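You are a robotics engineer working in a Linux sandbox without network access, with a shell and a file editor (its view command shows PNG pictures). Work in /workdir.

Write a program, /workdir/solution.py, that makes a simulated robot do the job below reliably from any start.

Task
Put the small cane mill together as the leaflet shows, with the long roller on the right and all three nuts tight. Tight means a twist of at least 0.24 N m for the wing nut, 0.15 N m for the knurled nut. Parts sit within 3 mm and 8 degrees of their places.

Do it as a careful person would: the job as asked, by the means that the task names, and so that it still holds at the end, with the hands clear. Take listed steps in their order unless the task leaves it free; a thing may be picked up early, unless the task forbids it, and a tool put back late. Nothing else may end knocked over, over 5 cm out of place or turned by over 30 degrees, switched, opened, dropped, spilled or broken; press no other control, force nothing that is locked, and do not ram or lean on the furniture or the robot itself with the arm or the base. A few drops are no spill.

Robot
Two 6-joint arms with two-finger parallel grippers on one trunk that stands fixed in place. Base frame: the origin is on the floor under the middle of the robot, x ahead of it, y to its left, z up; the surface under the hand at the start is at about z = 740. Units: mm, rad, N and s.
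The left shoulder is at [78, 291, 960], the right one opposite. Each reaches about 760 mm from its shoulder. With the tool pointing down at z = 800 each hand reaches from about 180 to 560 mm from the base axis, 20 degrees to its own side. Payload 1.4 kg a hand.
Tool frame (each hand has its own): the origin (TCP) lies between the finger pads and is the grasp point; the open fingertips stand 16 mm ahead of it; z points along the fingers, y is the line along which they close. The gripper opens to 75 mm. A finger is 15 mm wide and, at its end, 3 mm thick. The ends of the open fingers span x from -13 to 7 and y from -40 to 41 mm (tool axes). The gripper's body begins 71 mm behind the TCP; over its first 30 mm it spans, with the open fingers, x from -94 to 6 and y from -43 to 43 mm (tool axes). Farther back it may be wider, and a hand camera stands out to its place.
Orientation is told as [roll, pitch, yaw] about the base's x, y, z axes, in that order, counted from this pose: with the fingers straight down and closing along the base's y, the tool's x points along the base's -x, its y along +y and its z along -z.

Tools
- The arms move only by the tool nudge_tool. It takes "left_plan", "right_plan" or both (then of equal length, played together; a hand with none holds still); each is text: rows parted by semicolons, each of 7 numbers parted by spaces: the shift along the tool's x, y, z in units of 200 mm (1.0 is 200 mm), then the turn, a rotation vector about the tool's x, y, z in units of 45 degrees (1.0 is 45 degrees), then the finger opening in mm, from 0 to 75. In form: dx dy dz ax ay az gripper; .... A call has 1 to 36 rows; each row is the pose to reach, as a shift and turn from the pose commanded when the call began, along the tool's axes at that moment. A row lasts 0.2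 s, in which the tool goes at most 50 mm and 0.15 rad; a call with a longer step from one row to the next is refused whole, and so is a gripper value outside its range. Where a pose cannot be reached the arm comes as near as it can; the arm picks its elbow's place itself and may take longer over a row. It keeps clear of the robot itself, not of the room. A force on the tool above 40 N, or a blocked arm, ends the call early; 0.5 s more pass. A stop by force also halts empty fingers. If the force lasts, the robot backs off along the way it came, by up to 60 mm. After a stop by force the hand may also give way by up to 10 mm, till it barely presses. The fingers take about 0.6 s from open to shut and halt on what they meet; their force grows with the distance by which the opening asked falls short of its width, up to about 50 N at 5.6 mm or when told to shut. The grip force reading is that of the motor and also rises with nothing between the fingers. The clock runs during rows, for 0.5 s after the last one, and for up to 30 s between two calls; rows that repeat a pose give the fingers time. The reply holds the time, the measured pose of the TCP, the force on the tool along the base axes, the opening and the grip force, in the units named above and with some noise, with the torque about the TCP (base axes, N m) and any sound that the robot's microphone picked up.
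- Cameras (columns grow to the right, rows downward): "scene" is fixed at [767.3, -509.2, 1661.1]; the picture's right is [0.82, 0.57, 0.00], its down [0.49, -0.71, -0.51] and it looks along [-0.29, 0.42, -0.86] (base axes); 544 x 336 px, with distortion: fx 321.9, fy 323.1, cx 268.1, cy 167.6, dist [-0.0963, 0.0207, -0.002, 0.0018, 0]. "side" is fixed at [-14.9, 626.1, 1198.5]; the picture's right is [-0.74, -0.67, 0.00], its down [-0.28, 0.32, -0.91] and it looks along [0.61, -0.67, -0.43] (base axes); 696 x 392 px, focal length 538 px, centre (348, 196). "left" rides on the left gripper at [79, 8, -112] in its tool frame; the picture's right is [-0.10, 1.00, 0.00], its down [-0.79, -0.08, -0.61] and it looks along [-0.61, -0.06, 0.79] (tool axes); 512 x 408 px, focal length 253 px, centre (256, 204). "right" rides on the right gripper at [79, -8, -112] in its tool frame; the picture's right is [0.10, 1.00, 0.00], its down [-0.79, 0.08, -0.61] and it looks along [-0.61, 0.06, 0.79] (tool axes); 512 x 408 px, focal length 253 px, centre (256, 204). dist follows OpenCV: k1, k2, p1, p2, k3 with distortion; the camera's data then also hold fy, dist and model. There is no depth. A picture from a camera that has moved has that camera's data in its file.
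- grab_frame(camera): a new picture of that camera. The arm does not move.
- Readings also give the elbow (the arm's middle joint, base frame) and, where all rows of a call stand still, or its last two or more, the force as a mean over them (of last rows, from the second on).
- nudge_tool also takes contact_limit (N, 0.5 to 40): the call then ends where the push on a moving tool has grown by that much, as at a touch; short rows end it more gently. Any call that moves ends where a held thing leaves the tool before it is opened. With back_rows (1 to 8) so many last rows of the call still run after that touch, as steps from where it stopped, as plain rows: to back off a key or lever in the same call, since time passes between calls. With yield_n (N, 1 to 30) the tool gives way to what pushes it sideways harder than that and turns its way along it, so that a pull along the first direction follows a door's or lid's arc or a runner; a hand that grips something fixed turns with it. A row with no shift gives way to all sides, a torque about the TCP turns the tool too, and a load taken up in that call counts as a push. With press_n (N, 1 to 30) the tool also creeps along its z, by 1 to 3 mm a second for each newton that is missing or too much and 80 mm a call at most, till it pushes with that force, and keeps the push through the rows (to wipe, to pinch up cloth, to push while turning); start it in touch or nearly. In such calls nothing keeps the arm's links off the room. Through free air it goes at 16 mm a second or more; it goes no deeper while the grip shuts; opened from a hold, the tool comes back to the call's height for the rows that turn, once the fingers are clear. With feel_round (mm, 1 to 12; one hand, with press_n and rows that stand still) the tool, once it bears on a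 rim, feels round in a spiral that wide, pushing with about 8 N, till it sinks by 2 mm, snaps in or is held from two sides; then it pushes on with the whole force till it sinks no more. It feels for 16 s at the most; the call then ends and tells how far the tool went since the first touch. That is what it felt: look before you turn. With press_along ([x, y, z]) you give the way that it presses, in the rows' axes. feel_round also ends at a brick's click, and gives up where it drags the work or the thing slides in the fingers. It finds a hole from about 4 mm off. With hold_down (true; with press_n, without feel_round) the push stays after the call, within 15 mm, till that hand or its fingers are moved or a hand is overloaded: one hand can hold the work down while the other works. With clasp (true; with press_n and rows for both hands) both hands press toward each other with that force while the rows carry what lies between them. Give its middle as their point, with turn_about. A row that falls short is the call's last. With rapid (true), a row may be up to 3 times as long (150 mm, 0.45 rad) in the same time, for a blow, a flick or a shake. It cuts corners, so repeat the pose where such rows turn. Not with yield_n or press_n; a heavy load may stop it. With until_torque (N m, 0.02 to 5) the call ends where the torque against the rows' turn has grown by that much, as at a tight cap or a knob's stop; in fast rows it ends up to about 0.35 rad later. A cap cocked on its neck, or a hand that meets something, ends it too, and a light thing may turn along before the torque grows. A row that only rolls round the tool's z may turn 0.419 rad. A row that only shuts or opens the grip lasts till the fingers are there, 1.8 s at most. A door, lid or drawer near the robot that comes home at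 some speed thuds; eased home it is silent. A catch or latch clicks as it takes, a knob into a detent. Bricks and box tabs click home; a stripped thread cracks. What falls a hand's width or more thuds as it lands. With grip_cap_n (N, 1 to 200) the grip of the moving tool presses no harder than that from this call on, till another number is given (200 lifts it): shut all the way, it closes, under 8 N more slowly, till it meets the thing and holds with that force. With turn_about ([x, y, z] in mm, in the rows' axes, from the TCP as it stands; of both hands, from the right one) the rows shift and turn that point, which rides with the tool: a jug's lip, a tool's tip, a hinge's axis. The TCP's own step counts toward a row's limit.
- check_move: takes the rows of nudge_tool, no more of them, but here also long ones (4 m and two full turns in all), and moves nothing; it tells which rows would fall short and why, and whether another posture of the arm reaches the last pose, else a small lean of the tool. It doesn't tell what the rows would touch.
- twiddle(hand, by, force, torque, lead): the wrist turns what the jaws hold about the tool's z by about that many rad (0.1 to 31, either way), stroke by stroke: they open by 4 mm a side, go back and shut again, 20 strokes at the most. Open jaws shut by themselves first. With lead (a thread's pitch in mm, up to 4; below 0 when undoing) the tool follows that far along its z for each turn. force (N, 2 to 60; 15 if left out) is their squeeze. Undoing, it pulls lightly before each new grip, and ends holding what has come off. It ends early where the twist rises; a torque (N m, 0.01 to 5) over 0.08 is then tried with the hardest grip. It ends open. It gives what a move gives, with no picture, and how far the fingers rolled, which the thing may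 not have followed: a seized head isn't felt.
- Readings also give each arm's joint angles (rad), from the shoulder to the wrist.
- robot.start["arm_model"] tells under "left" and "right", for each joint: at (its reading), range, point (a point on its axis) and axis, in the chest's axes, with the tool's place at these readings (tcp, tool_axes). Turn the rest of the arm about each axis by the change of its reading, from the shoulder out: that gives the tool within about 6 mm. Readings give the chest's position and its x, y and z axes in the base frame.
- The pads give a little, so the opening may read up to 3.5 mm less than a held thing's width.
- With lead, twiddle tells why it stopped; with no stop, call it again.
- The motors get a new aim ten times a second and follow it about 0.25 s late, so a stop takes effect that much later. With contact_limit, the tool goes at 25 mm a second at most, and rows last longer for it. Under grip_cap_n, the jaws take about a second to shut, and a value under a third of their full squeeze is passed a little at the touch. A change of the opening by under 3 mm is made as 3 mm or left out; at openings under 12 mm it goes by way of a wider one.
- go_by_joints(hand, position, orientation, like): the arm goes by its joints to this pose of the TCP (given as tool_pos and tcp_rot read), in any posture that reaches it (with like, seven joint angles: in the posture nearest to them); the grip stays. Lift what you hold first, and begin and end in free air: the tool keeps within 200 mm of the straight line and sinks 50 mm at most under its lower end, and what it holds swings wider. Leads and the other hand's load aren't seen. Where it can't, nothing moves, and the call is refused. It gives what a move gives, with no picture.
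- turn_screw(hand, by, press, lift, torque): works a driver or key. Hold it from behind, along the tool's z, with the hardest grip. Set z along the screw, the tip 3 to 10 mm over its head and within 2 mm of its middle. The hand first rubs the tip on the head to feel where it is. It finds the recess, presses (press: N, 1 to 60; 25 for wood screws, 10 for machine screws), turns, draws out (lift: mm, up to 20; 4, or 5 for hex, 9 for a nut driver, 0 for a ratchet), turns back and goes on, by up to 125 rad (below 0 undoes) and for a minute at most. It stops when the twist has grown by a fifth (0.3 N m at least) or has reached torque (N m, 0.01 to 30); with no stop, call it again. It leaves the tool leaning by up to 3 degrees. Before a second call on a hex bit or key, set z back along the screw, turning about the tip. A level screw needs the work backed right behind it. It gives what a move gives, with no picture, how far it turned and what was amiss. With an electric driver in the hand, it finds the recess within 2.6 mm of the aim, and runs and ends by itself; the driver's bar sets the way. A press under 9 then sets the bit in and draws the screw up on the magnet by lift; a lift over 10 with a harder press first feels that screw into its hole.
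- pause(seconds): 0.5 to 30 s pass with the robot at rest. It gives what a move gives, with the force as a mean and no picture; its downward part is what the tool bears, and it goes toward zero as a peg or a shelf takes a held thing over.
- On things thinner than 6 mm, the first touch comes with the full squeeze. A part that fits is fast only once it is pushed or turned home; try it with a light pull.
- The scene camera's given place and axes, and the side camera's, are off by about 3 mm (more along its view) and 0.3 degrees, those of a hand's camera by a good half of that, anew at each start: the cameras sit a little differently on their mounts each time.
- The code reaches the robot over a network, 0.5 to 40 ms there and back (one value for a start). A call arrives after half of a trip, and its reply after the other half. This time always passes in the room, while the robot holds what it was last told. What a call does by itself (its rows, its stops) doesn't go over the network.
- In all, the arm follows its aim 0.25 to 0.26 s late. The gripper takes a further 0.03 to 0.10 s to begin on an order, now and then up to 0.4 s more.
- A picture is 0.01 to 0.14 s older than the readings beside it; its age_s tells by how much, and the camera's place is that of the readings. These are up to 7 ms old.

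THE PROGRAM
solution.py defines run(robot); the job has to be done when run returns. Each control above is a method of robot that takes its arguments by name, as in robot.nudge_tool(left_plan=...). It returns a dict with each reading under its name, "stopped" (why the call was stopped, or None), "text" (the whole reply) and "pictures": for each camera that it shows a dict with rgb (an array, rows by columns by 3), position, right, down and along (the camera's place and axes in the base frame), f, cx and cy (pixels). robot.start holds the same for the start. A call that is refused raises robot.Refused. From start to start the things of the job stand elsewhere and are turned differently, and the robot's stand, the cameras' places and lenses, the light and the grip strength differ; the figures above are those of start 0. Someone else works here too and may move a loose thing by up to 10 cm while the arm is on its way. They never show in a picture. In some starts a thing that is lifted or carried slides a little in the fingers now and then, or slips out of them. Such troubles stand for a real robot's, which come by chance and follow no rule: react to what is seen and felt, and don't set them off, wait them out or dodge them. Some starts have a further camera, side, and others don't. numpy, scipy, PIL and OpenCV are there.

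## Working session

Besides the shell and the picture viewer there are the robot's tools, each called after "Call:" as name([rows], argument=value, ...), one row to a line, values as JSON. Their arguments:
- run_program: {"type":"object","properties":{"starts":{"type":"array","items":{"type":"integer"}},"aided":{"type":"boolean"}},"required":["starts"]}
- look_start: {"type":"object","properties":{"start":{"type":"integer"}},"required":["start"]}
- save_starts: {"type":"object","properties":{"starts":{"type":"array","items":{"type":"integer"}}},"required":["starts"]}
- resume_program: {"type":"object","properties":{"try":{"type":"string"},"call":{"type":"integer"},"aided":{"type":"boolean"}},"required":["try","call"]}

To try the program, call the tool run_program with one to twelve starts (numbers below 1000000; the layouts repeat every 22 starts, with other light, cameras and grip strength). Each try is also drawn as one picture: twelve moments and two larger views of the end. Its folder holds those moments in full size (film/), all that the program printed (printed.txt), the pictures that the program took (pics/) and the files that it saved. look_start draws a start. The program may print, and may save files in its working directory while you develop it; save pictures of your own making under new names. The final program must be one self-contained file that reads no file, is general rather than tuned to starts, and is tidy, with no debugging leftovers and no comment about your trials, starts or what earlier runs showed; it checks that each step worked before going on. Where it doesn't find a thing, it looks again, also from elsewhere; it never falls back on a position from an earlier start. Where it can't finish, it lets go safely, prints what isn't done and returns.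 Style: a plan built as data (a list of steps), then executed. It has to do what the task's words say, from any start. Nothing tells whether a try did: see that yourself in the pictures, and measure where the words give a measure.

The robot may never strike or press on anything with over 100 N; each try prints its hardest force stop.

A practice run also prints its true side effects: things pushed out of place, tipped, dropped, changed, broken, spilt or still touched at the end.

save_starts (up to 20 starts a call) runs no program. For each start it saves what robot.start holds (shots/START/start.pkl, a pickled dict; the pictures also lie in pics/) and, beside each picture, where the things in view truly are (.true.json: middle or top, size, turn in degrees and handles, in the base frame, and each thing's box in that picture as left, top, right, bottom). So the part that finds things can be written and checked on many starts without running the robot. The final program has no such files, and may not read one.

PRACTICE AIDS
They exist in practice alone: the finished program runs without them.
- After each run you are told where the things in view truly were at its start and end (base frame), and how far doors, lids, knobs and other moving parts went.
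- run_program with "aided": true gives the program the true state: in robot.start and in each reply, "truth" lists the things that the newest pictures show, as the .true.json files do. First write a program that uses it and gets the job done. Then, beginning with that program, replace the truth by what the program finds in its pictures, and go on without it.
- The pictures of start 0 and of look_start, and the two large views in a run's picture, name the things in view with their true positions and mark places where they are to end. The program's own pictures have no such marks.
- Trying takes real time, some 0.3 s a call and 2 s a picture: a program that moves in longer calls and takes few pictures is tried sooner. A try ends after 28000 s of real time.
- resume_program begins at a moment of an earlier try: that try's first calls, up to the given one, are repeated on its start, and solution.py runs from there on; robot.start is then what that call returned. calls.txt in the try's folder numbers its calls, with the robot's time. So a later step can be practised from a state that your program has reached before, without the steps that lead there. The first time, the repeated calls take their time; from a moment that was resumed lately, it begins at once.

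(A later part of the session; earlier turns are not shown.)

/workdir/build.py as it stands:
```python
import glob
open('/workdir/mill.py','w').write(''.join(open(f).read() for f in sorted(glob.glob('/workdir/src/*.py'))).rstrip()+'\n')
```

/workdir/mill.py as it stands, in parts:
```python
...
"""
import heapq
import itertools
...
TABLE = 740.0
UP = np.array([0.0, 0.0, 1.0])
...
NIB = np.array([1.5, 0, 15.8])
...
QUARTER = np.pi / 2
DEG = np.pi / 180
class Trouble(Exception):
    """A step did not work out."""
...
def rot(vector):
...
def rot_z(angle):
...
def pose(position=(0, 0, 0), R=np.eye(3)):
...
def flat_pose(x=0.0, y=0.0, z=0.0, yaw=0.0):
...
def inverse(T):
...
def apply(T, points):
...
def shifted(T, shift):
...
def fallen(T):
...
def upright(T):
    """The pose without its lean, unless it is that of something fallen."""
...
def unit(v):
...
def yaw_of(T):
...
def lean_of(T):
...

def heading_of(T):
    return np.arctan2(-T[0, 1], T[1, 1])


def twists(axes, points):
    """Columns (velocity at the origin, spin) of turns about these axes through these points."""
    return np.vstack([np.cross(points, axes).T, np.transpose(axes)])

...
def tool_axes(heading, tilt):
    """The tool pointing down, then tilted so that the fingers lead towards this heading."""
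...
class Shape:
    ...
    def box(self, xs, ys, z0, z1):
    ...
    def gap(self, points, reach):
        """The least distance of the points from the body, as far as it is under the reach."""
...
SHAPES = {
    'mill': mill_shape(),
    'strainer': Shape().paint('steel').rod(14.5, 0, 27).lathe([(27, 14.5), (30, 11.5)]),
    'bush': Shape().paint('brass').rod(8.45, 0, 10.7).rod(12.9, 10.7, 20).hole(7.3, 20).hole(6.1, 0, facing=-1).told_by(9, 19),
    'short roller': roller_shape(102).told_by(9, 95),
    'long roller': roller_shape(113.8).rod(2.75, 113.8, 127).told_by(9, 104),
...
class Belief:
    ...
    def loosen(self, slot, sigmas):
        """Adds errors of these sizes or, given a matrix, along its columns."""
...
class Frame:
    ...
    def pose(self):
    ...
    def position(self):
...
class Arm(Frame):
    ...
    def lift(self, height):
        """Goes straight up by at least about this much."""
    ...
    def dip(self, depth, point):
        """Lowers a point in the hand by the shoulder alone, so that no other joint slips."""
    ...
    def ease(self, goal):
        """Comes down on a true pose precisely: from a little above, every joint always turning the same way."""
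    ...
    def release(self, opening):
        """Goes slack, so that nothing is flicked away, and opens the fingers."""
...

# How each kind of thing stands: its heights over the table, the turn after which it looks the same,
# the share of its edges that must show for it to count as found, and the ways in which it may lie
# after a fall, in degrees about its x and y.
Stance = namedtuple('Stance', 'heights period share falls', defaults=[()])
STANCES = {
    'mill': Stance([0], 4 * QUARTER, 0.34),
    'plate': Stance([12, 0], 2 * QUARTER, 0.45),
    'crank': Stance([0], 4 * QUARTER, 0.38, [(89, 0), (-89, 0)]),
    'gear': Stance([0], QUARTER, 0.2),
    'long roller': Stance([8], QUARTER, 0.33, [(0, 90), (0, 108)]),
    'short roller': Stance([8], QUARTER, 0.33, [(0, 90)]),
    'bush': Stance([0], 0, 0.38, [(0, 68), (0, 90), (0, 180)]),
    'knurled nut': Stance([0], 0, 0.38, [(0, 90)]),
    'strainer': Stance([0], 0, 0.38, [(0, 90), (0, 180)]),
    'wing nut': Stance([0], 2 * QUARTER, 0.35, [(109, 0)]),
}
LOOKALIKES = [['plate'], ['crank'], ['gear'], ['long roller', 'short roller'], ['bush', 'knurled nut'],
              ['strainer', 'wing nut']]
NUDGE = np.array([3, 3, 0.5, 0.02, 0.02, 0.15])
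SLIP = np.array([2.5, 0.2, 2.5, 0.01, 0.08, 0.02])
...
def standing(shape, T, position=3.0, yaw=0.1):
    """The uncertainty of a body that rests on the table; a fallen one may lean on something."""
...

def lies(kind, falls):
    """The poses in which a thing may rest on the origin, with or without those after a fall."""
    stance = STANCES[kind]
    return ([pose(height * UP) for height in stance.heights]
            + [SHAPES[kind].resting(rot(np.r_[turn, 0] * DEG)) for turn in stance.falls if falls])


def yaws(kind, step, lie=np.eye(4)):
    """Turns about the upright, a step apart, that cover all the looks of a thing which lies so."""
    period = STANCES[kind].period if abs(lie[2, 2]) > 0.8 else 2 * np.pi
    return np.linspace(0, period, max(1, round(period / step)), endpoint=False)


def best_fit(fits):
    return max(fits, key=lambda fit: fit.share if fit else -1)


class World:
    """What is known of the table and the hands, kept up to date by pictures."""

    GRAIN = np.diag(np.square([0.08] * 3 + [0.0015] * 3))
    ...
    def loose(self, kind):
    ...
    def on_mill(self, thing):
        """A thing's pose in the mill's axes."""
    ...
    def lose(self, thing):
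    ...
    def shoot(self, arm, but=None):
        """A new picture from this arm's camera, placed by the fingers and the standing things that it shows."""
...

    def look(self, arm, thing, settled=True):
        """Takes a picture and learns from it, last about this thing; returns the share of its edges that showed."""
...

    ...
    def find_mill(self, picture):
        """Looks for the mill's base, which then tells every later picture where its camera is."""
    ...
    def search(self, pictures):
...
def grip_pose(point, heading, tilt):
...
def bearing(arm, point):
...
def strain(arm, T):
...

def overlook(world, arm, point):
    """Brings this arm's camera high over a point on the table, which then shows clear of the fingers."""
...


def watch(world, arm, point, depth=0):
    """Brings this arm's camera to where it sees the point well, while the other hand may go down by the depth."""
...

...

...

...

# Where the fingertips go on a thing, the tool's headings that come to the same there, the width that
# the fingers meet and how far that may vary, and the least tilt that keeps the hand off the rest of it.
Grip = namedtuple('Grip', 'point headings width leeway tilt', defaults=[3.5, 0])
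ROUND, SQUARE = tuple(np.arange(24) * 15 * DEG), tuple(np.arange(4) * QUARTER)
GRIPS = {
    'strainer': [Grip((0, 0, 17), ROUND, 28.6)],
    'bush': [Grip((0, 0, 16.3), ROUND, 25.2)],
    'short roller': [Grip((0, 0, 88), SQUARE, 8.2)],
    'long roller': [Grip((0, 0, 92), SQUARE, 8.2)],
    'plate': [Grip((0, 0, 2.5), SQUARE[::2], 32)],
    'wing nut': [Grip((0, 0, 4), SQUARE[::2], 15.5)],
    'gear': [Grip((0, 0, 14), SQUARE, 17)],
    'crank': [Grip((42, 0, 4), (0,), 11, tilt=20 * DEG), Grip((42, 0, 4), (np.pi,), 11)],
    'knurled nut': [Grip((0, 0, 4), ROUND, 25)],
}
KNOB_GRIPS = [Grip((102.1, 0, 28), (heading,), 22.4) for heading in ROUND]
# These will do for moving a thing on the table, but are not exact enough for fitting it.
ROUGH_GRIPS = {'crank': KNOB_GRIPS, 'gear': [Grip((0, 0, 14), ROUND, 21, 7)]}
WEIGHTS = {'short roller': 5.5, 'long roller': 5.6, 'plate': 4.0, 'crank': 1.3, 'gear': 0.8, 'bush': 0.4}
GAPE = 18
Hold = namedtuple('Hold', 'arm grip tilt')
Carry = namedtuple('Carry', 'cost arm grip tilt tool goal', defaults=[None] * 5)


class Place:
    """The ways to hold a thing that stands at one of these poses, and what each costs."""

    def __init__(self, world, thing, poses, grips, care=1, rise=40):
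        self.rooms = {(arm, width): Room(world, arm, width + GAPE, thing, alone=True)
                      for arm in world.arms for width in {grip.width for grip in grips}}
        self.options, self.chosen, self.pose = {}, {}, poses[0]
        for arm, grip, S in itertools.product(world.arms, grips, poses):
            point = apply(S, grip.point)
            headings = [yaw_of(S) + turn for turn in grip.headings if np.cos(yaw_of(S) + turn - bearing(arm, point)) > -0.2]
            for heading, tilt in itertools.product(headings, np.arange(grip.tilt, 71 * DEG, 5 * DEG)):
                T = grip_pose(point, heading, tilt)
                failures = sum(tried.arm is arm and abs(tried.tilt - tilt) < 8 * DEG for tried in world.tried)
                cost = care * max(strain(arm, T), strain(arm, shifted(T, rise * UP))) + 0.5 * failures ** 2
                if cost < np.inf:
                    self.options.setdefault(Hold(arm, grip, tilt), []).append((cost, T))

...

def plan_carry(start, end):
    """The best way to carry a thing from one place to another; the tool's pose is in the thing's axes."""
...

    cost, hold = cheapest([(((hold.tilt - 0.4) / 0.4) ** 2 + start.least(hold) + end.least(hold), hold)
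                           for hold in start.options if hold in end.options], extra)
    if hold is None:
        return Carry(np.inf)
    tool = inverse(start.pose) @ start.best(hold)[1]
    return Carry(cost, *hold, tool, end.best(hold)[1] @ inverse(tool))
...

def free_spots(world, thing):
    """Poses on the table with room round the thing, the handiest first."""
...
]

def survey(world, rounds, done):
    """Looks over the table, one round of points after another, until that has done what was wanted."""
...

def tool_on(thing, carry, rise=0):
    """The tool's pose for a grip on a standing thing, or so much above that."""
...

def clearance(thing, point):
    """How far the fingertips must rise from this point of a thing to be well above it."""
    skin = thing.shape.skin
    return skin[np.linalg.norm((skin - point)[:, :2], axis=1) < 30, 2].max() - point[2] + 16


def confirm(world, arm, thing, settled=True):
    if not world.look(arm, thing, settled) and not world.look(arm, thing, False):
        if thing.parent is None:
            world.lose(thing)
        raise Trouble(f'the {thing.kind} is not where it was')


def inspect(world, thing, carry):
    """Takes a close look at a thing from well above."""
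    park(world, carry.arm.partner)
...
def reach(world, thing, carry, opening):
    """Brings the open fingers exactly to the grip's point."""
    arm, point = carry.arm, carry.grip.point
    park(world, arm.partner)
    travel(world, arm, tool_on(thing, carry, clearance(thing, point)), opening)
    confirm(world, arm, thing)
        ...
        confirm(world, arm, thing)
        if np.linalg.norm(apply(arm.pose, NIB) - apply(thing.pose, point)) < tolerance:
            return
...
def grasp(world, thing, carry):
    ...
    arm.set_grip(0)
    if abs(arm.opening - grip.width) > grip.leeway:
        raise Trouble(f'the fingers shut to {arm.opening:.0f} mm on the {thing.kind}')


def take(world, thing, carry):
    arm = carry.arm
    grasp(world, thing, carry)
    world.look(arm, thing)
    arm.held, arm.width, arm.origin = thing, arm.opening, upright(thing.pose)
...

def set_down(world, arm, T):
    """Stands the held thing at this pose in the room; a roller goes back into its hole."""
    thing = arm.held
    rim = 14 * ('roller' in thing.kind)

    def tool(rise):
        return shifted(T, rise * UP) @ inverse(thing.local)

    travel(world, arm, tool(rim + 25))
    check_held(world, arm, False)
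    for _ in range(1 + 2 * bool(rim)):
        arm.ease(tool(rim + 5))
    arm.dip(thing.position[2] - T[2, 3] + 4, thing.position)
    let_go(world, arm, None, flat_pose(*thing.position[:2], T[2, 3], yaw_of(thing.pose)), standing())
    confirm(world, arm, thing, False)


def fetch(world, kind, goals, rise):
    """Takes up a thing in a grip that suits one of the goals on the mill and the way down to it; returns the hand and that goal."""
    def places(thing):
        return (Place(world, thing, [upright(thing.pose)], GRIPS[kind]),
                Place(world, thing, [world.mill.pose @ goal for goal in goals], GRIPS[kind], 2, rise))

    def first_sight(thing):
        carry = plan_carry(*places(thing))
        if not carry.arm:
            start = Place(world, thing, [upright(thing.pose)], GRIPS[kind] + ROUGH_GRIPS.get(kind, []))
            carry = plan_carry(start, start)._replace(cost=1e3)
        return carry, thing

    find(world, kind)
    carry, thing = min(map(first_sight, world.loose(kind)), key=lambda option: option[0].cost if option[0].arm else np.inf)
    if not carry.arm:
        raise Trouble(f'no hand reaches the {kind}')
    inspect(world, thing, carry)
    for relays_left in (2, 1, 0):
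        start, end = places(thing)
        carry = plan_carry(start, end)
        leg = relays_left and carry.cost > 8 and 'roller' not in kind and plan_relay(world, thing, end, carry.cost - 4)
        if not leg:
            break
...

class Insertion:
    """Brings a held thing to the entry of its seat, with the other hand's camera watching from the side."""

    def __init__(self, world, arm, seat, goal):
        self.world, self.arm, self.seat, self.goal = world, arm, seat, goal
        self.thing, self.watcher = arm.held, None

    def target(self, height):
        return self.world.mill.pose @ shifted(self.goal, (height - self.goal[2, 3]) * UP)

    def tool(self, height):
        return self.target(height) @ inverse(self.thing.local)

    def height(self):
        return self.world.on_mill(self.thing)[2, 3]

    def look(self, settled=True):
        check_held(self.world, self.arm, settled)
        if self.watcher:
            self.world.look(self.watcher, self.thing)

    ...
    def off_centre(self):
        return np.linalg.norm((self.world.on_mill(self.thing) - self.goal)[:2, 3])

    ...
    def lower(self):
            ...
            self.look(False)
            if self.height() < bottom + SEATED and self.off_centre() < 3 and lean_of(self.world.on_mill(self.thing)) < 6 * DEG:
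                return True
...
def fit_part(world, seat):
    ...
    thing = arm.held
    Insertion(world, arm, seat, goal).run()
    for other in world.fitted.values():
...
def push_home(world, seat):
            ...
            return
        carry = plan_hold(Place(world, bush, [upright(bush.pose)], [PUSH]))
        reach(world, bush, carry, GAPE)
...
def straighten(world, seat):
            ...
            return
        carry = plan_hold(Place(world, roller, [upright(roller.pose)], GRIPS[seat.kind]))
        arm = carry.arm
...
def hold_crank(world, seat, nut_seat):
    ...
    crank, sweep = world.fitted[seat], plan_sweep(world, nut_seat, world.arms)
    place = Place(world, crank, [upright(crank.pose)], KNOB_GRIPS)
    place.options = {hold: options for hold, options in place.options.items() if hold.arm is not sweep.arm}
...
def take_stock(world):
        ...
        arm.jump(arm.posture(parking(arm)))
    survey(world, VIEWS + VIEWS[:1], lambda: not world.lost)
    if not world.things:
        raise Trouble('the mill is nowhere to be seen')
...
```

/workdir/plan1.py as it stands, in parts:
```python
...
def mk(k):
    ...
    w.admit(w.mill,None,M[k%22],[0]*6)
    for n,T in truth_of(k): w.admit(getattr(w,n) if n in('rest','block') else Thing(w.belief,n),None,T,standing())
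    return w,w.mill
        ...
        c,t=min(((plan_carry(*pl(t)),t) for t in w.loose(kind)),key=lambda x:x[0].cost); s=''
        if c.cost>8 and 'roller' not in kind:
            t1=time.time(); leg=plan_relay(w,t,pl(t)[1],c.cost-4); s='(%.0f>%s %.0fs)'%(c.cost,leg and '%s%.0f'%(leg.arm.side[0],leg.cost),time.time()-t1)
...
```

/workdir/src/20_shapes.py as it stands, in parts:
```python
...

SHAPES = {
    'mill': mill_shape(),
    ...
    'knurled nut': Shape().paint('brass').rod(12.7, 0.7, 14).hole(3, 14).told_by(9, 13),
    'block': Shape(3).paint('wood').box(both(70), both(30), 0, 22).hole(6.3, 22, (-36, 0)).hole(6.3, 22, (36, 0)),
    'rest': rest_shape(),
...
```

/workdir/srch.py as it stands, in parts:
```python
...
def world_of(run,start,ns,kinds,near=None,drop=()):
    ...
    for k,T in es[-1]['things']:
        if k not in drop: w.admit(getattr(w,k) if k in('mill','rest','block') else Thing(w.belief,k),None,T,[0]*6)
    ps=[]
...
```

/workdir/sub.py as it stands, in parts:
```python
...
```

```bash
cd /workdir && cat > e1.py <<'EOF'
from sub import *
# ---- geometry
sub('10','''def heading_of(T):
    return np.arctan2(-T[0, 1], T[1, 1])
''','''def heading_of(T):
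    return np.arctan2(-T[0, 1], T[1, 1])


def tilt_of(T):
    return np.arctan2(-T[..., 2, 0], -T[..., 2, 2])
''')
# ---- world
span('60','# How each kind of thing stands','LOOKALIKES','''# How each kind of thing stands: its heights over the table, the turn after which it looks the same,
# the share of its edges that must show for it to count as found, and the ways in which it may lie
# after a fall: its lean in degrees about an axis, and the lean to which one carry turns it back.
Stance = namedtuple('Stance', 'heights period share falls', defaults=[()])
Fall = namedtuple('Fall', 'lean turned axis', defaults=[np.array([0, 1, 0])])
ALONG = np.array([1, 0, 0])
STANCES = {
    'mill': Stance([0], 4 * QUARTER, 0.34),
    'plate': Stance([12, 0], 2 * QUARTER, 0.45),
    'crank': Stance([0], 4 * QUARTER, 0.38, [Fall(89, 12, ALONG), Fall(89, 12, -ALONG)]),
    'gear': Stance([0], QUARTER, 0.2),
    'long roller': Stance([8], QUARTER, 0.33, [Fall(90, 0), Fall(108, 90)]),
    'short roller': Stance([8], QUARTER, 0.33, [Fall(90, 0)]),
    'bush': Stance([0], 0, 0.38, [Fall(68, 0), Fall(90, 12), Fall(180, 104)]),
    'knurled nut': Stance([0], 0, 0.38, [Fall(90, 25)]),
    'strainer': Stance([0], 0, 0.38, [Fall(90, 15), Fall(180, 105)]),
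    'wing nut': Stance([0], 2 * QUARTER, 0.35, [Fall(109, 35, ALONG)]),
}
''')
span('60','def lies(kind, falls):','def best_fit','''def lies(kind, falls):
    """The poses in which a thing may rest on the origin, with or without those after a fall."""
    stance = STANCES[kind]
    return ([pose(height * UP) for height in stance.heights]
            + [SHAPES[kind].resting(rot(fall.lean * DEG * fall.axis)) for fall in stance.falls if falls])


def lie_of(thing, turned=False):
    """The pose in which a thing would rest on the origin as it lies now, or once turned back."""
    fall = max([Fall(0, 0), *STANCES[thing.kind].falls], key=lambda fall: rot(fall.lean * DEG * fall.axis)[2] @ thing.pose[2, :3])
    return thing.shape.resting(rot((fall.turned if turned else fall.lean) * DEG * fall.axis))


def yaws(kind, step, lie=np.eye(4)):
    """Turns about the upright, a step apart, that cover all the looks of a thing which lies so."""
    period = STANCES[kind].period if abs(lie[2, 2]) > 0.999 else 2 * np.pi
    return np.linspace(0, period, max(1, round(period / step)), endpoint=False)


''')
# ---- routes
span('70','def overlook','def watch','''def overlook(world, arm, point, side=0, height=220):
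    """Brings this arm's camera over a point on the table, which then shows clear of the fingers."""
    options, room = [], Room(world, arm, 75)
    for turn, tilt, extra in itertools.product(range(-60, 61, 20), range(-12, 55, 6), (0, 40, 80)):
        R = tool_axes(bearing(arm, point) + turn * DEG, tilt * DEG)
        sight, eye = R @ [-0.34, 0, 0.94], R @ arm.camera.local[:3, 3]
        T = pose(point + sight * (eye[2] + height + extra) / sight[2] - eye, R)
        options.append((strain(arm, T) + abs(tilt - abs(side) / 2) / 15 + abs(turn - side) / 20 + extra / 40, T))
    return go_to_any(world, arm, ranked(options, lambda T: 0 if room.gaps(T).min() > 22 else np.inf), 75)


''')
# ---- grips
span('75','# Where the fingertips go','def plan_carry','''# Where the fingertips go on a thing, the tool's headings that come to the same there, the width that
# the fingers meet and how far that may vary, the tilts in degrees that keep the hand off the rest of
# it, and how far the fingertips reach past the point.  All of it is in the thing's own axes.
Grip = namedtuple('Grip', 'point headings width leeway tilts depth', defaults=[3.5, range(0, 71, 5), 0])
ROUND, SQUARE = tuple(np.arange(24) * 15 * DEG), tuple(np.arange(4) * QUARTER)
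GRIPS = {
    'strainer': [Grip((0, 0, 17), ROUND, 28.6)],
    'bush': [Grip((0, 0, 16.3), ROUND, 25.2)],
    'short roller': [Grip((0, 0, 88), SQUARE, 8.2)],
    'long roller': [Grip((0, 0, 92), SQUARE, 8.2)],
    'plate': [Grip((0, 0, 2.5), SQUARE[::2], 32)],
    'wing nut': [Grip((0, 0, 4), SQUARE[::2], 15.5)],
    'gear': [Grip((0, 0, 14), SQUARE, 17)],
    'crank': [Grip((42, 0, 4), (0,), 11, tilts=range(20, 71, 5)), Grip((42, 0, 4), (np.pi,), 11)],
    'knurled nut': [Grip((0, 0, 4), ROUND, 25)],
}
KNOB_GRIPS = [Grip((102.1, 0, 28), (heading,), 22.4) for heading in ROUND]
# These will do for moving a thing on the table, but are not exact enough for fitting it.
ROUGH_GRIPS = {'crank': KNOB_GRIPS, 'gear': [Grip((0, 0, 14), ROUND, 21, 7)]}
FROM_ABOVE, FROM_BELOW = range(-125, 126, 5), range(105, 256, 5)
BARREL = Grip((0, 0, 45), ROUND, 43.6, 3.5, range(-180, 180, 5), 8)
FALLEN_GRIPS = {
    'strainer': [Grip((0, 0, 20), ROUND, 28.6, 3.5, FROM_ABOVE, 5), Grip((0, 0, 10), ROUND, 28.6, 3.5, FROM_BELOW, 5)],
    'bush': [Grip((0, 0, 15.5), ROUND, 25.2, 3.5, FROM_ABOVE, 4), Grip((0, 0, 4), ROUND, 16.5, 3.5, FROM_BELOW, 3.5)],
    'short roller': [BARREL],
    'long roller': [BARREL],
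    'wing nut': [Grip((0, 0, 16), (QUARTER, -QUARTER), 36, 3.5, FROM_ABOVE, 2)],
    'crank': [Grip((102.1, 0, 34), (heading,), 22.4, 3.5, FROM_ABOVE, 4) for heading in ROUND],
    'knurled nut': [Grip((0, 0, 8), ROUND, 25, 3.5, FROM_ABOVE, 3)],
}
WEIGHTS = {'short roller': 5.5, 'long roller': 5.6, 'plate': 4.0, 'crank': 1.3, 'gear': 0.8, 'bush': 0.4}
GAPE = 18
Hold = namedtuple('Hold', 'arm grip tilt')
Carry = namedtuple('Carry', 'cost arm grip tilt tool goal', defaults=[None] * 5)


def table_grips(thing):
    return FALLEN_GRIPS[thing.kind] if fallen(thing.pose) else GRIPS[thing.kind] + ROUGH_GRIPS.get(thing.kind, [])


@functools.cache
def tool_poses(grip):
    """All the tilts of a grip, and the tool's poses for them."""
    ways = list(itertools.product(grip.headings, grip.tilts))
    poses = [grip_pose(grip.point, heading, tilt * DEG) @ pose(grip.depth * UP) for heading, tilt in ways]
    return np.array([tilt for _, tilt in ways]), np.array(poses)


class Place:
    """The ways to hold a thing that stands at one of these poses, and what each costs."""

    def __init__(self, world, thing, poses, grips, care=1, rise=40):
        self.rooms = {(arm, width): Room(world, arm, width + GAPE, thing, alone=True)
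                      for arm in world.arms for width in {grip.width for grip in grips}}
        self.options, self.chosen, self.poses, self.grips = {}, {}, poses, grips
        for arm, grip, S in itertools.product(world.arms, grips, poses):
            tilts, tools = tool_poses(grip)
            tools, across = S @ tools, rot_z(bearing(arm, apply(S, grip.point)))[:, 1]
            usable = (abs(tilt_of(tools) - 16 * DEG) < 55 * DEG) & (abs(tools[:, 2, 1]) < 0.55) & (tools[:, :3, 1] @ across > -0.2)
            for tilt, T in zip(tilts[usable], tools[usable]):
                failures = sum(tried.arm is arm and abs(tried.tilt - tilt) < 8 for tried in world.tried)
                cost = care * max(strain(arm, T), strain(arm, shifted(T, rise * UP))) + 0.5 * failures ** 2
                if cost < np.inf:
                    cost += ((tilt_of(T) - 0.4) / 0.4) ** 2 / 2 + (T[2, 1] / 0.2) ** 2
                    self.options.setdefault(Hold(arm, grip, tilt), []).append((cost, T))

    def least(self, hold):
        return min(cost for cost, _ in self.options[hold])

    def best(self, hold):
        """The cost, with the room round the hand counted in, and the tool's pose."""
        if hold not in self.chosen:
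            self.chosen[hold] = cheapest(self.options[hold], self.rooms[hold.arm, hold.grip.width].crowding)
        return self.chosen[hold]


def place_of(world, thing, grips):
    return Place(world, thing, [upright(thing.pose)], grips)


''')
sub('75','''    cost, hold = cheapest([(((hold.tilt - 0.4) / 0.4) ** 2 + start.least(hold) + end.least(hold), hold)
                           for hold in start.options if hold in end.options], extra)
''','''    cost, hold = cheapest([(start.least(hold) + end.least(hold), hold) for hold in start.options if hold in end.options], extra)
''')
sub('75','inverse(start.pose)','inverse(start.poses[0])')
span('75','def free_spots','Sweep =','''def free_spots(world, thing, lie):
    """Poses with room round them in which a thing that lies so can be put down, the handiest first."""
    if 'roller' in thing.kind and not fallen(lie):
        holes = [world.block.pose @ pose(hole) for hole in HOLES]
        return (T for T in holes if all(np.linalg.norm(other.position - T[:3, 3]) > 20 for other in world.things if other is not thing))
    room, handy = Room(world, world.left, ignore=thing, alone=True), 330 if fallen(thing.pose) else 390
    spots = [flat_pose(x, y, TABLE, yaw) @ lie
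             for x in range(340, 560, 50) for y in range(-420, 421, 60) for yaw in yaws(thing.kind, 30 * DEG, lie)]

    def remoteness(T):
        middle = apply(T, thing.shape.centre)
        reach = min(np.linalg.norm((middle - arm.linkage.foot)[:2]) for arm in world.arms)
        return abs(reach - handy) + 0.3 * np.linalg.norm(middle - thing.position)

    return (T for T in sorted(spots, key=remoteness) if room.gap(thing.shape, T) > 30)


def plan_relay(world, thing, end, bound):
    """The first leg of a carry by way of the table, if both legs together cost less than the bound."""
    start, best = place_of(world, thing, table_grips(thing)), None
    for count, T in enumerate(free_spots(world, thing, lie_of(thing))):
        if best and bound < 4 + count / 6:
            break
        onward = plan_carry(Place(world, thing, [T], end.grips), end).cost
        leg = onward < bound and plan_carry(start, Place(world, thing, [T], start.grips))
        if leg and leg.cost + onward < bound:
            best, bound = leg, leg.cost + onward
    return best


def plan_next(world, thing, end, may_relay):
    """The next carry on a thing's way to this place, and whether it gets there; what has fallen is first turned back."""
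    if fallen(thing.pose):
        end = Place(world, thing, list(itertools.islice(free_spots(world, thing, lie_of(thing, True)), 150)), table_grips(thing))
    carry = plan_carry(place_of(world, thing, end.grips), end)
    leg = may_relay and carry.cost > 8 and plan_relay(world, thing, end, carry.cost - 4)
    if not leg and not carry.arm:
        raise Trouble(f'no hand can carry the {thing.kind} on')
    return leg or carry, not leg and not fallen(thing.pose)


''')
sub('00','import heapq','import functools\nimport heapq')
sub('20','''    'block': Shape(3).paint('wood').box(both(70), both(30), 0, 22).hole(6.3, 22, (-36, 0)).hole(6.3, 22, (36, 0)),''','''    'block': Shape(3).paint('wood').box(both(70), both(30), 0, 22).hole(6.3, 22, HOLES[0][:2]).hole(6.3, 22, HOLES[1][:2]),''')
sub('20','SHAPES = {','HOLES = [(-36, 0, 8), (36, 0, 8)]\nSHAPES = {')
# ---- handling
span('80','def survey','def tool_on','''def survey(world, views):
    """Looks at the table from these views, each a point and maybe a side and height; returns the things that turned up."""
    pictures, lost = [], world.lost
    for x, y, *details in views:
        arm = world.arms[int(y < 0)]
        park(world, arm.partner)
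        if overlook(world, arm, np.array([x, y, TABLE]), *details):
            picture = world.shoot(arm)
            if world.things or world.find_mill(picture):
                pictures.append((picture, world.mill.pose))
    if pictures:
        world.search([picture.carry(world.mill.pose @ inverse(then)) for picture, then in pictures])
    return [thing for thing in lost if thing not in world.lost]


def find(world, kind):
    """Looks for the lost things of a kind where they were last and then all over, and for how they lie from close by."""
    places = [apply(thing.pose, thing.shape.heart)[:2] for thing in world.lost if thing.kind == kind and thing.position.any()]
    near = [[place + step for step in steps] for steps in ([(0, 0)], [(-70, 0), (50, -80), (50, 80)]) for place in places]
    for views in near + VIEWS:
        for thing in survey(world, views) if any(thing.kind == kind for thing in world.lost) else ():
            world.lose(thing)
            survey(world, [(*apply(thing.pose, thing.shape.heart)[:2], side, 140) for side in (-60, 0, 60)])
    if not world.loose(kind):
        raise Trouble(f'the {kind} is nowhere to be seen')


''')
span('80','def clearance','def inspect','''def clearance(thing, point):
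    """How far the fingertips must rise from this point of a thing to be well above it."""
    skin = (thing.shape.skin - point) @ thing.pose[:3, :3].T
    return skin[np.linalg.norm(skin[:, :2], axis=1) < 30, 2].max() + 16


def confirm(world, arm, thing, settled=True):
    least = 0 if thing.parent else 0.8 * STANCES[thing.kind].share
    if world.look(arm, thing, settled) <= least and world.look(arm, thing, False) <= least:
        if thing.parent is None:
            world.lose(thing)
        raise Trouble(f'the {thing.kind} is not where it was')


''')
sub('80','''    arm, point = carry.arm, carry.grip.point
    park(world, arm.partner)
    travel(world, arm, tool_on(thing, carry, clearance(thing, point)), opening)''','''    arm = carry.arm
    park(world, arm.partner)
    travel(world, arm, tool_on(thing, carry, clearance(thing, carry.grip.point) + carry.grip.depth), opening)''')
sub('80','apply(arm.pose, NIB) - apply(thing.pose, point))','apply(arm.pose - tool_on(thing, carry), NIB))')
sub('80','''    if abs(arm.opening - grip.width) > grip.leeway:
        raise Trouble(f'the fingers shut to {arm.opening:.0f} mm on the {thing.kind}')
''','''    width = arm.opening
    if abs(width - grip.width) > grip.leeway:
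        if thing.parent is None:
            arm.release(max(width, grip.width) + GAPE)
            arm.lift(clearance(thing, grip.point) + 8)
            world.lose(thing)
        raise Trouble(f'the fingers shut to {width:.0f} mm on the {thing.kind}')
''')
span('80','def set_down',None,'''def set_down(world, arm, T):
    """Puts the held thing down at this pose in the room; an upright roller goes into a hole of its block."""
    thing = arm.held
    if 'roller' in thing.kind and not fallen(T):
        T = inverse(world.block.pose) @ T
        seat = Seat(thing.kind, HOLES[int(T[0, 3] > 0)], world.block.shape.high[2], Insertion.land)
        world.belief.loosen(world.block.slot, standing(world.block.shape, T, 2, 0.03))
        Insertion(world, arm, seat, flat_pose(*seat.place, yaw_of(T)), world.block).run()
        T = world.block.pose @ flat_pose(*seat.place, yaw_of(T))
    else:
        travel(world, arm, shifted(T, 25 * UP) @ inverse(thing.local))
        check_held(world, arm, False)
        arm.ease(shifted(T, 5 * UP) @ inverse(thing.local))
        arm.dip(thing.position[2] - T[2, 3] + 4, thing.position)
        T = shifted(T, (thing.position - T[:3, 3]) * [1, 1, 0])
    let_go(world, arm, None, T, standing(thing.shape, T))
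    if fallen(arm.origin):
        world.lose(thing)
    else:
        confirm(world, arm, thing, False)


def fetch(world, kind, goals, rise):
    """Takes up a thing in a grip that suits one of the goals on the mill and the way down to it; returns the hand and that goal."""
    def end(thing):
        return Place(world, thing, [world.mill.pose @ goal for goal in goals], GRIPS[kind], 2, rise)

    def first_sight(thing):
        start = place_of(world, thing, table_grips(thing))
        carry = plan_carry(start, end(thing))
        if not carry.arm:
            carry = plan_carry(start, start)
            carry = carry._replace(cost=carry.cost + 1e3)
        return carry, thing

    for carries_left in range(7, -1, -1):
        find(world, kind)
        carry, thing = min(map(first_sight, world.loose(kind)), key=lambda option: option[0].cost)
        if not carry.arm:
            raise Trouble(f'no hand reaches the {kind}')
        inspect(world, thing, carry)
        carry, last = plan_next(world, thing, end(thing), carries_left)
        goal = inverse(world.mill.pose) @ carry.goal
        world.tried.append(carry)
        take(world, thing, carry)
        if last:
            return carry.arm, flat_pose(*goals[0][:3, 3], yaw_of(goal))
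        set_down(world, carry.arm, carry.goal)
        world.tried.pop()
    raise Trouble(f'the {kind} does not stay upright')


''')
# ---- fitting
span('85','class Insertion','    def look','''class Insertion:
    """Brings a held thing to the entry of its seat in the base, with the other hand's camera watching from the side."""

    def __init__(self, world, arm, seat, goal, base):
        self.world, self.arm, self.seat, self.goal, self.base = world, arm, seat, goal, base
        self.thing, self.watcher = arm.held, None

    def target(self, height):
        return self.base.pose @ shifted(self.goal, (height - self.goal[2, 3]) * UP)

    def tool(self, height):
        return self.target(height) @ inverse(self.thing.local)

    def placing(self):
        return inverse(self.base.pose) @ self.thing.pose

    def height(self):
        return self.placing()[2, 3]

''')
sub('85','(self.world.on_mill(self.thing) - self.goal)','(self.placing() - self.goal)')
sub('85','lean_of(self.world.on_mill(self.thing))','lean_of(self.placing())')
sub('85','Insertion(world, arm, seat, goal).run()','Insertion(world, arm, seat, goal, world.mill).run()')
sub('85','Place(world, bush, [upright(bush.pose)], [PUSH])','place_of(world, bush, [PUSH])')
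sub('85','Place(world, roller, [upright(roller.pose)], GRIPS[seat.kind])','place_of(world, roller, GRIPS[seat.kind])')
sub('90','Place(world, crank, [upright(crank.pose)], KNOB_GRIPS)','place_of(world, crank, KNOB_GRIPS)')
sub('95','''    survey(world, VIEWS + VIEWS[:1], lambda: not world.lost)
''','''    for views in VIEWS + VIEWS[:1]:
        if world.lost:
            survey(world, views)
''')
EOF
python3 e1.py && python3 build.py && python3 -c "import mill" && python3 -V && grep -n "tilt" src/9*.py src/85*.py harness.py | head -30
```

```text
Python 3.13.15
src/90_nuts.py:13:        self.arm, self.first, self.last, self.tilt = plan_sweep(world, seat, arms)
src/90_nuts.py:17:        return shifted(nut_hold(self.world, self.seat, heading, self.tilt), rise * UP)
src/90_nuts.py:120:        room.reserve(sweep.arm, NUT_GAPE[nut_seat.kind], nut_hold(world, nut_seat, heading, sweep.tilt))
harness.py:43:    return '| err %s tilt %s yaw %s'%((t.position-T[:3,3]).round(1),x['tilt'],x['yaw'])
harness.py:97:    T=upright(t.pose)@c.tool; log('TAKE',t.kind,c.arm.side,'cost %.1f'%c.cost,'at',t.position.round(0),'head %.0f tilt %.0f'%(heading_of(T)/DEG,np.arccos(-T[2,2])/DEG),'goal',c.goal[:3,3].round(0)); return f(w,t,c)
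```

```bash
cd /workdir && python3 build.py && python3 -c "import mill; print('ok')" && sed -n 1,140p src/80_handling.py
```

```text
ok
# ---------------------------------------------------------------------------------- handling

VIEWS = [
    [(470, -90), (430, -330), (620, -300), (470, 90), (430, 300), (620, 220)],
    [(330, -150), (600, -60), (600, -460), (380, -460), (330, 130), (640, 60), (570, 380), (350, 400)],
]


def survey(world, views):
    """Looks at the table from these views, each a point and maybe a side and height; returns the things that turned up."""
    pictures, lost = [], world.lost
    for x, y, *details in views:
        arm = world.arms[int(y < 0)]
        park(world, arm.partner)
        if overlook(world, arm, np.array([x, y, TABLE]), *details):
            picture = world.shoot(arm)
            if world.things or world.find_mill(picture):
                pictures.append((picture, world.mill.pose))
    if pictures:
        world.search([picture.carry(world.mill.pose @ inverse(then)) for picture, then in pictures])
    return [thing for thing in lost if thing not in world.lost]


def find(world, kind):
    """Looks for the lost things of a kind where they were last and then all over, and for how they lie from close by."""
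    places = [apply(thing.pose, thing.shape.heart)[:2] for thing in world.lost if thing.kind == kind and thing.position.any()]
    near = [[place + step for step in steps] for steps in ([(0, 0)], [(-70, 0), (50, -80), (50, 80)]) for place in places]
    for views in near + VIEWS:
        for thing in survey(world, views) if any(thing.kind == kind for thing in world.lost) else ():
            world.lose(thing)
            survey(world, [(*apply(thing.pose, thing.shape.heart)[:2], side, 140) for side in (-60, 0, 60)])
    if not world.loose(kind):
        raise Trouble(f'the {kind} is nowhere to be seen')


def tool_on(thing, carry, rise=0):
    """The tool's pose for a grip on a standing thing, or so much above that."""
    level = upright(thing.pose)
    return shifted(level @ carry.tool, apply(thing.pose, carry.grip.point) - apply(level, carry.grip.point) + rise * UP)


def clearance(thing, point):
    """How far the fingertips must rise from this point of a thing to be well above it."""
    skin = (thing.shape.skin - point) @ thing.pose[:3, :3].T
    return skin[np.linalg.norm(skin[:, :2], axis=1) < 30, 2].max() + 16


def confirm(world, arm, thing, settled=True):
    least = 0 if thing.parent else 0.8 * STANCES[thing.kind].share
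    if world.look(arm, thing, settled) <= least and world.look(arm, thing, False) <= least:
        if thing.parent is None:
            world.lose(thing)
        raise Trouble(f'the {thing.kind} is not where it was')


def inspect(world, thing, carry):
    """Takes a close look at a thing from well above."""
    park(world, carry.arm.partner)
    travel(world, carry.arm, tool_on(thing, carry, clearance(thing, carry.grip.point) + 30), 75)
    confirm(world, carry.arm, thing, False)


def reach(world, thing, carry, opening):
    """Brings the open fingers exactly to the grip's point."""
    arm = carry.arm
    park(world, arm.partner)
    travel(world, arm, tool_on(thing, carry, clearance(thing, carry.grip.point) + carry.grip.depth), opening)
    confirm(world, arm, thing)
    arm.glide(tool_on(thing, carry, 16))
    for tolerance in (1.3, 1.6, 2, 2.5, 3, 3.5):
        arm.ease(tool_on(thing, carry))
        confirm(world, arm, thing)
        if np.linalg.norm(apply(arm.pose - tool_on(thing, carry), NIB)) < tolerance:
            return
    raise Trouble(f'the fingers do not get to the {thing.kind}')


def grasp(world, thing, carry):
    arm, grip = carry.arm, carry.grip
    reach(world, thing, carry, grip.width + GAPE + 4)
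    arm.set_grip(0)
    width = arm.opening
    if abs(width - grip.width) > grip.leeway:
        if thing.parent is None:
            arm.release(max(width, grip.width) + GAPE)
            arm.lift(clearance(thing, grip.point) + 8)
            world.lose(thing)
        raise Trouble(f'the fingers shut to {width:.0f} mm on the {thing.kind}')


def take(world, thing, carry):
    arm = carry.arm
    grasp(world, thing, carry)
    world.look(arm, thing)
    arm.held, arm.width, arm.origin = thing, arm.opening, upright(thing.pose)
    thing.hand_to(arm, [0.1] * 3 + [0.004] * 3)
    arm.bear(WEIGHTS.get(thing.kind, 0.1))
    arm.lift(35)
    check_held(world, arm, False)


def check_held(world, arm, settled=True):
    if arm.opening < arm.width / 2:
        raise Trouble(f'the {arm.held.kind} has slipped out of the fingers')
    if not world.look(arm, arm.held, settled) and not world.look(arm, arm.held, False):
        raise Trouble(f'the {arm.held.kind} does not show in the fingers')


def let_go(world, arm, parent, T, sigmas):
    """Opens the fingers on a thing that now stands at this pose, and rises clear of it."""
    thing = arm.held
    point = apply(inverse(thing.local), NIB)
    arm.bear(0)
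    arm.release(arm.width + GAPE)
    arm.held = None
    world.admit(thing, parent, T, sigmas)
    arm.lift(clearance(thing, point) + 4)


def set_down(world, arm, T):
    """Puts the held thing down at this pose in the room; an upright roller goes into a hole of its block."""
    thing = arm.held
    if 'roller' in thing.kind and not fallen(T):
        T = inverse(world.block.pose) @ T
        seat = Seat(thing.kind, HOLES[int(T[0, 3] > 0)], world.block.shape.high[2], Insertion.land)
        world.belief.loosen(world.block.slot, standing(world.block.shape, T, 2, 0.03))
        Insertion(world, arm, seat, flat_pose(*seat.place, yaw_of(T)), world.block).run()
        T = world.block.pose @ flat_pose(*seat.place, yaw_of(T))
    else:
        travel(world, arm, shifted(T, 25 * UP) @ inverse(thing.local))
        check_held(world, arm, False)
        arm.ease(shifted(T, 5 * UP) @ inverse(thing.local))
        arm.dip(thing.position[2] - T[2, 3] + 4, thing.position)
        T = shifted(T, (thing.position - T[:3, 3]) * [1, 1, 0])
    let_go(world, arm, None, T, standing(thing.shape, T))
    if fallen(arm.origin):
        world.lose(thing)
    else:
        confirm(world, arm, thing, False)
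```

```bash
cd /workdir && python3 - <<'EOF'
from sub import *
sub('plan1.py','None,T,standing())','None,T,[0]*6)')
sub('plan1.py',"c.cost>8 and 'roller' not in kind","c.cost>8")
EOF
cat > plan2.py <<'EOF'
from plan1 import *
rg=np.random.default_rng(int(sys.argv[1])); N=int(sys.argv[2]); kinds=sys.argv[3:]
seats={s.details[0].kind:s.details[0] for s in PLAN if s.action is fit_part}
for i in range(N):
    k=int(rg.integers(22)); kind=rg.choice(kinds or ['strainer','bush','short roller','long roller','crank']); w,m=mk(k); t=w.loose(kind)[0]
    L=lies(kind,True)[1:]; lie=L[rg.integers(len(L))]; room=Room(w,w.left,ignore=t,alone=True)
    while True:
        T=flat_pose(*(t.position[:2]+rg.normal(size=2)*50),TABLE,rg.uniform(-3.14,3.14))@lie
        if room.gap(t.shape,T)>8: break
    t.put(None,T,[0]*6); seat=seats[kind]._replace(shaft=None); out=[]; t0=time.time()
    for n in range(7):
        end=Place(w,t,[m.pose@g for g in goals_for(w,seat)],GRIPS[kind],2,max(40,seat.rim+10-seat.place[2]))
        try: c,last=plan_next(w,t,end,True)
        except Trouble as e: out.append('XXXX'); break
        a,b=upright(t.pose)@c.tool,c.goal@c.tool
        out.append('%s%.0f h%.0f t%.0f>h%.0f t%.0f L%.0f'%(c.arm.side[0],c.cost,heading_of(a)/DEG,tilt_of(a)/DEG,heading_of(b)/DEG,tilt_of(b)/DEG,lean_of(c.goal)/DEG)+('' if last else ' @%.0f,%.0f'%tuple(apply(c.goal,t.shape.heart)[:2])))
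        if last: break
        t.put(None,c.goal,[0]*6)
        if not('roller' in kind and not fallen(c.goal)):
            ax=np.cross(UP,c.goal[:3,2]); h=apply(c.goal,t.shape.heart); l=lean_of(c.goal)
            tgt=min([0]+[f.lean*DEG for f in STANCES[kind].falls],key=lambda x:abs(x-l+.1))
            t.put(None,shifted(t.shape.resting(rot(unit(ax)*(tgt-l))@c.goal[:3,:3]),[h[0],h[1],TABLE]),[0]*6)
    print(k,kind,'%.0f'%(lean_of(T)/DEG),apply(T,t.shape.heart)[:2].round(0),'%.0fs'%(time.time()-t0),' | '.join(out),flush=True)
EOF
(timeout 550 python3 plan1.py > v/p1.txt 2>&1 &) ; timeout 540 python3 plan2.py 0 16; cat v/p1.txt
```

```text
18 long roller 108 [715. 195.] 15s XXXX
5 long roller 90 [732. 169.] 6s XXXX
6 bush 180 [463. -63.] 28s l3 h-7 t50>h-60 t-26 L104 @340,180 | l0 h-60 t15>h0 t29 L104 @390,300 | l0 h0 t15>h0 t29 L104 @390,300 | l0 h0 t15>h0 t29 L104 @390,300 | l0 h0 t15>h0 t29 L104 @390,300 | l0 h0 t15>h0 t29 L104 @390,300 | l0 h0 t15>h0 t29 L104 @390,300
19 long roller 90 [724. 131.] 5s XXXX
14 strainer 180 [569. 313.] 20s l3 h-1 t50>h-0 t-25 L105 @340,300 | l0 h-0 t20>h-90 t20 L90 @390,300 | l3 h90 t-25>h0 t50 L15 @390,300 | l1 h0 t25>h-48 t25 L0
13 strainer 90 [507. 325.] 7s l3 h-2 t50>h-0 t-25 L15 @340,360 | l1 h15 t25>h-45 t25 L0
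13 crank 89 [ 361. -128.] 15s r0 h-6 t21>h90 t21 L89 @340,-180 | r3 h90 t-24>h-0 t53 L12 @540,-360 | r7 h90 t35>h45 t35 L0
10 long roller 108 [725.  65.] 13s XXXX
7 strainer 180 [492. 128.] 10s l3 h-52 t50>h-0 t-25 L105 @340,300 | XXXX
21 bush 68 [530. 112.] 2s l4 h-26 t43>h30 t-25 L0 @340,420 | l1 h30 t40>h-29 t40 L0
5 strainer 90 [564. 325.] 16s l0 h-25 t20>h90 t20 L90 @390,300 | l3 h90 t-25>h0 t50 L15 @390,300 | l1 h-0 t30>h-45 t30 L0
18 crank 89 [ 562. -294.] 15s r0 h-45 t21>h60 t21 L89 @390,-360 | r3 h60 t-19>h-0 t58 L12 @540,-300 | r0 h-60 t20>h90 t20 L0 @440,-360 | r1 h60 t40>h45 t40 L0
17 bush 180 [518. 135.] 20s l3 h-36 t50>h0 t-26 L104 @340,300 | l0 h0 t20>h-90 t20 L90 @390,300 | l3 h90 t-30>h-0 t48 L12 @390,300 | l1 h-0 t40>h-31 t40 L0
12 crank 89 [ 617. -271.] 7s r3 h29 t49>h60 t-28 L12 @340,-180 | r0 h60 t20>h-30 t20 L0 @440,-360 | r1 h60 t40>h46 t40 L0
2 strainer 90 [614. 275.] 16s l2 h-81 t25>h60 t25 L90 @390,300 | l3 h60 t-25>h0 t50 L15 @390,300 | l1 h-0 t30>h-45 t30 L0
8 crank 89 [ 551. -248.] 7s r4 h41 t39>h30 t-38 L12 @340,-420 | r0 h75 t20>h-45 t20 L0 @440,-420 | r1 h-0 t40>h44 t40 L0
0 3s pl(9>None 1s):l9 -51,-88/55|l 30..-89/38|r 78..-41/32|cr(inf>r0 0s):r1 90,47/40|hold l 4 (-73, 65)|r 85..-34/38
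1 3s pl:r7 56,90/55|l 30..-89/38|r 79..-40/32|cr(inf>r0 0s):r1 90,45/40|hold l 4 (-60, 70)|r 85..-34/38
2 4s pl(9>None 1s):r9 83,90/50|l 30..-89/38|r 78..-41/32|ge(inf>r1 0s):r1 -30,45/35|cr(inf>r0 0s):r1 90,45/40|hold l 4 (-60, 70)|r 85..-34/38
3 4s pl(9>None 1s):r9 100,89/45|l 30..-89/38|r 79..-40/32|cr(inf>r0 0s):r1 -60,44/40|hold l 4 (-61, 70)|r 85..-34/38
4 3s lo:l4 -60,-45/60|pl:r7 65,90/55|l 30..-89/38|r 79..-40/32|cr(inf>r0 0s):r1 90,45/40|hold l 4 (-60, 70)|r 85..-34/38
5 4s pl:r8 73,90/55|l 26..-83/38|r 79..-40/32|ge(inf>r4 1s):r1 -15,45/35|cr(inf>r0 0s):r2 -60,45/45|hold l 4 (-60, 70)|r 85..-34/38
6 4s lo:l4 -4,-45/60|pl(12>None 1s):r12 85,90/50|r 87..-32/38|r 68..-51/32|cr(inf>r0 0s):r1 -60,45/35|hold l 9 (-75, 70)|r 75..-44/32
7 3s pl(12>None 1s):r12 74,90/45|l 25..-84/38|r 78..-41/32|ge:r4 30,45/40|cr:r4 -92,45/40|hold l 4 (-60, 70)|r 79..-30/32
8 2s lo:l4 -56,-46/55|pl:r7 68,89/55|l 31..-88/38|r 79..-40/32|cr(inf>r1 0s):r1 90,44/40|hold l 4 (-61, 70)|r 85..-34/38
9 3s lo:l5 -68,-44/60|pl(11>None 1s):l11 -73,-89/55|l 31..-88/38|r 79..-40/32|cr(inf>r0 0s):r3 -60,46/45|hold l 4 (-59, 70)|r 85..-34/38
10 2s pl:r6 95,90/50|l 29..-90/38|r 78..-41/32|cr(inf>r0 0s):r1 -60,45/40|hold l 4 (-60, 70)|r 85..-34/32
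11 3s lo:l4 -64,-45/60|pl(16>None 1s):r16 100,90/50|l 27..-82/38|r 80..-39/32|ge(inf>r2 0s):r1 -30,45/40|cr(inf>r0 0s):r2 90,45/45|hold l 4 (-60, 70)|r 81..-28/38
12 3s pl(10>None 1s):r10 71,91/50|l 25..-84/38|r 78..-41/32|ge:r4 61,46/45|cr(inf>r0 0s):r1 90,46/40|hold l 4 (-59, 70)|r 84..-35/38
13 2s pl:r7 88,90/50|l 30..-89/38|r 79..-40/32|hold l 4 (-60, 70)|r 85..-34/38
14 3s pl(18>l0 0s):r5 30,87/45|l 30..-89/38|r 78..-41/32|cr(inf>r0 0s):r1 -60,42/40|hold l 5 (-63, 70)|r 85..-34/38
15 3s pl(14>None 1s):l14 -68,-89/55|l 25..-84/38|r 78..-41/32|cr(inf>r0 0s):r1 90,46/40|hold l 4 (-59, 70)|r 84..-35/38
16 3s pl(10>None 1s):r10 82,91/55|l 31..-88/38|r 79..-40/32|cr(inf>r0 0s):r2 -60,46/45|hold l 4 (-59, 70)|r 81..-28/38
17 4s pl(10>None 1s):l10 -52,-91/55|l 30..-89/38|r 79..-40/32|ge(inf>r2 0s):r1 -30,44/35|cr(inf>r0 0s):r1 -60,44/40|hold l 5 (-61, 70)|r 85..-34/32
18 3s pl:r7 108,90/50|l 30..-89/38|r 78..-41/32|cr(inf>r0 0s):r1 60,45/40|hold l 4 (-60, 70)|r 79..-30/32
19 4s bu:l4 -90,-35/50|lo:l4 1,-65/45|pl(inf>l0 0s):r2 90,70/40|l 34..-85/38|r 86..-33/32|ge(inf>r2 0s):r1 60,25/35|cr(inf>r0 0s):r1 0,25/40|hold l 12 (-80, 70)|r 90..-29/32
20 3s lo:l4 20,-44/50|pl:l8 -75,-89/55|l 30..-89/32|r 80..-39/32|ge:r8 34,46/40|cr(inf>r0 0s):r1 90,46/40|hold l 4 (-74, 65)|r 86..-33/38
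21 4s pl(12>None 1s):l12 -60,-89/55|l 30..-89/38|r 78..-41/32|cr(inf>r1 0s):r1 90,46/40|hold l 4 (-59, 70)|r 85..-34/38
```

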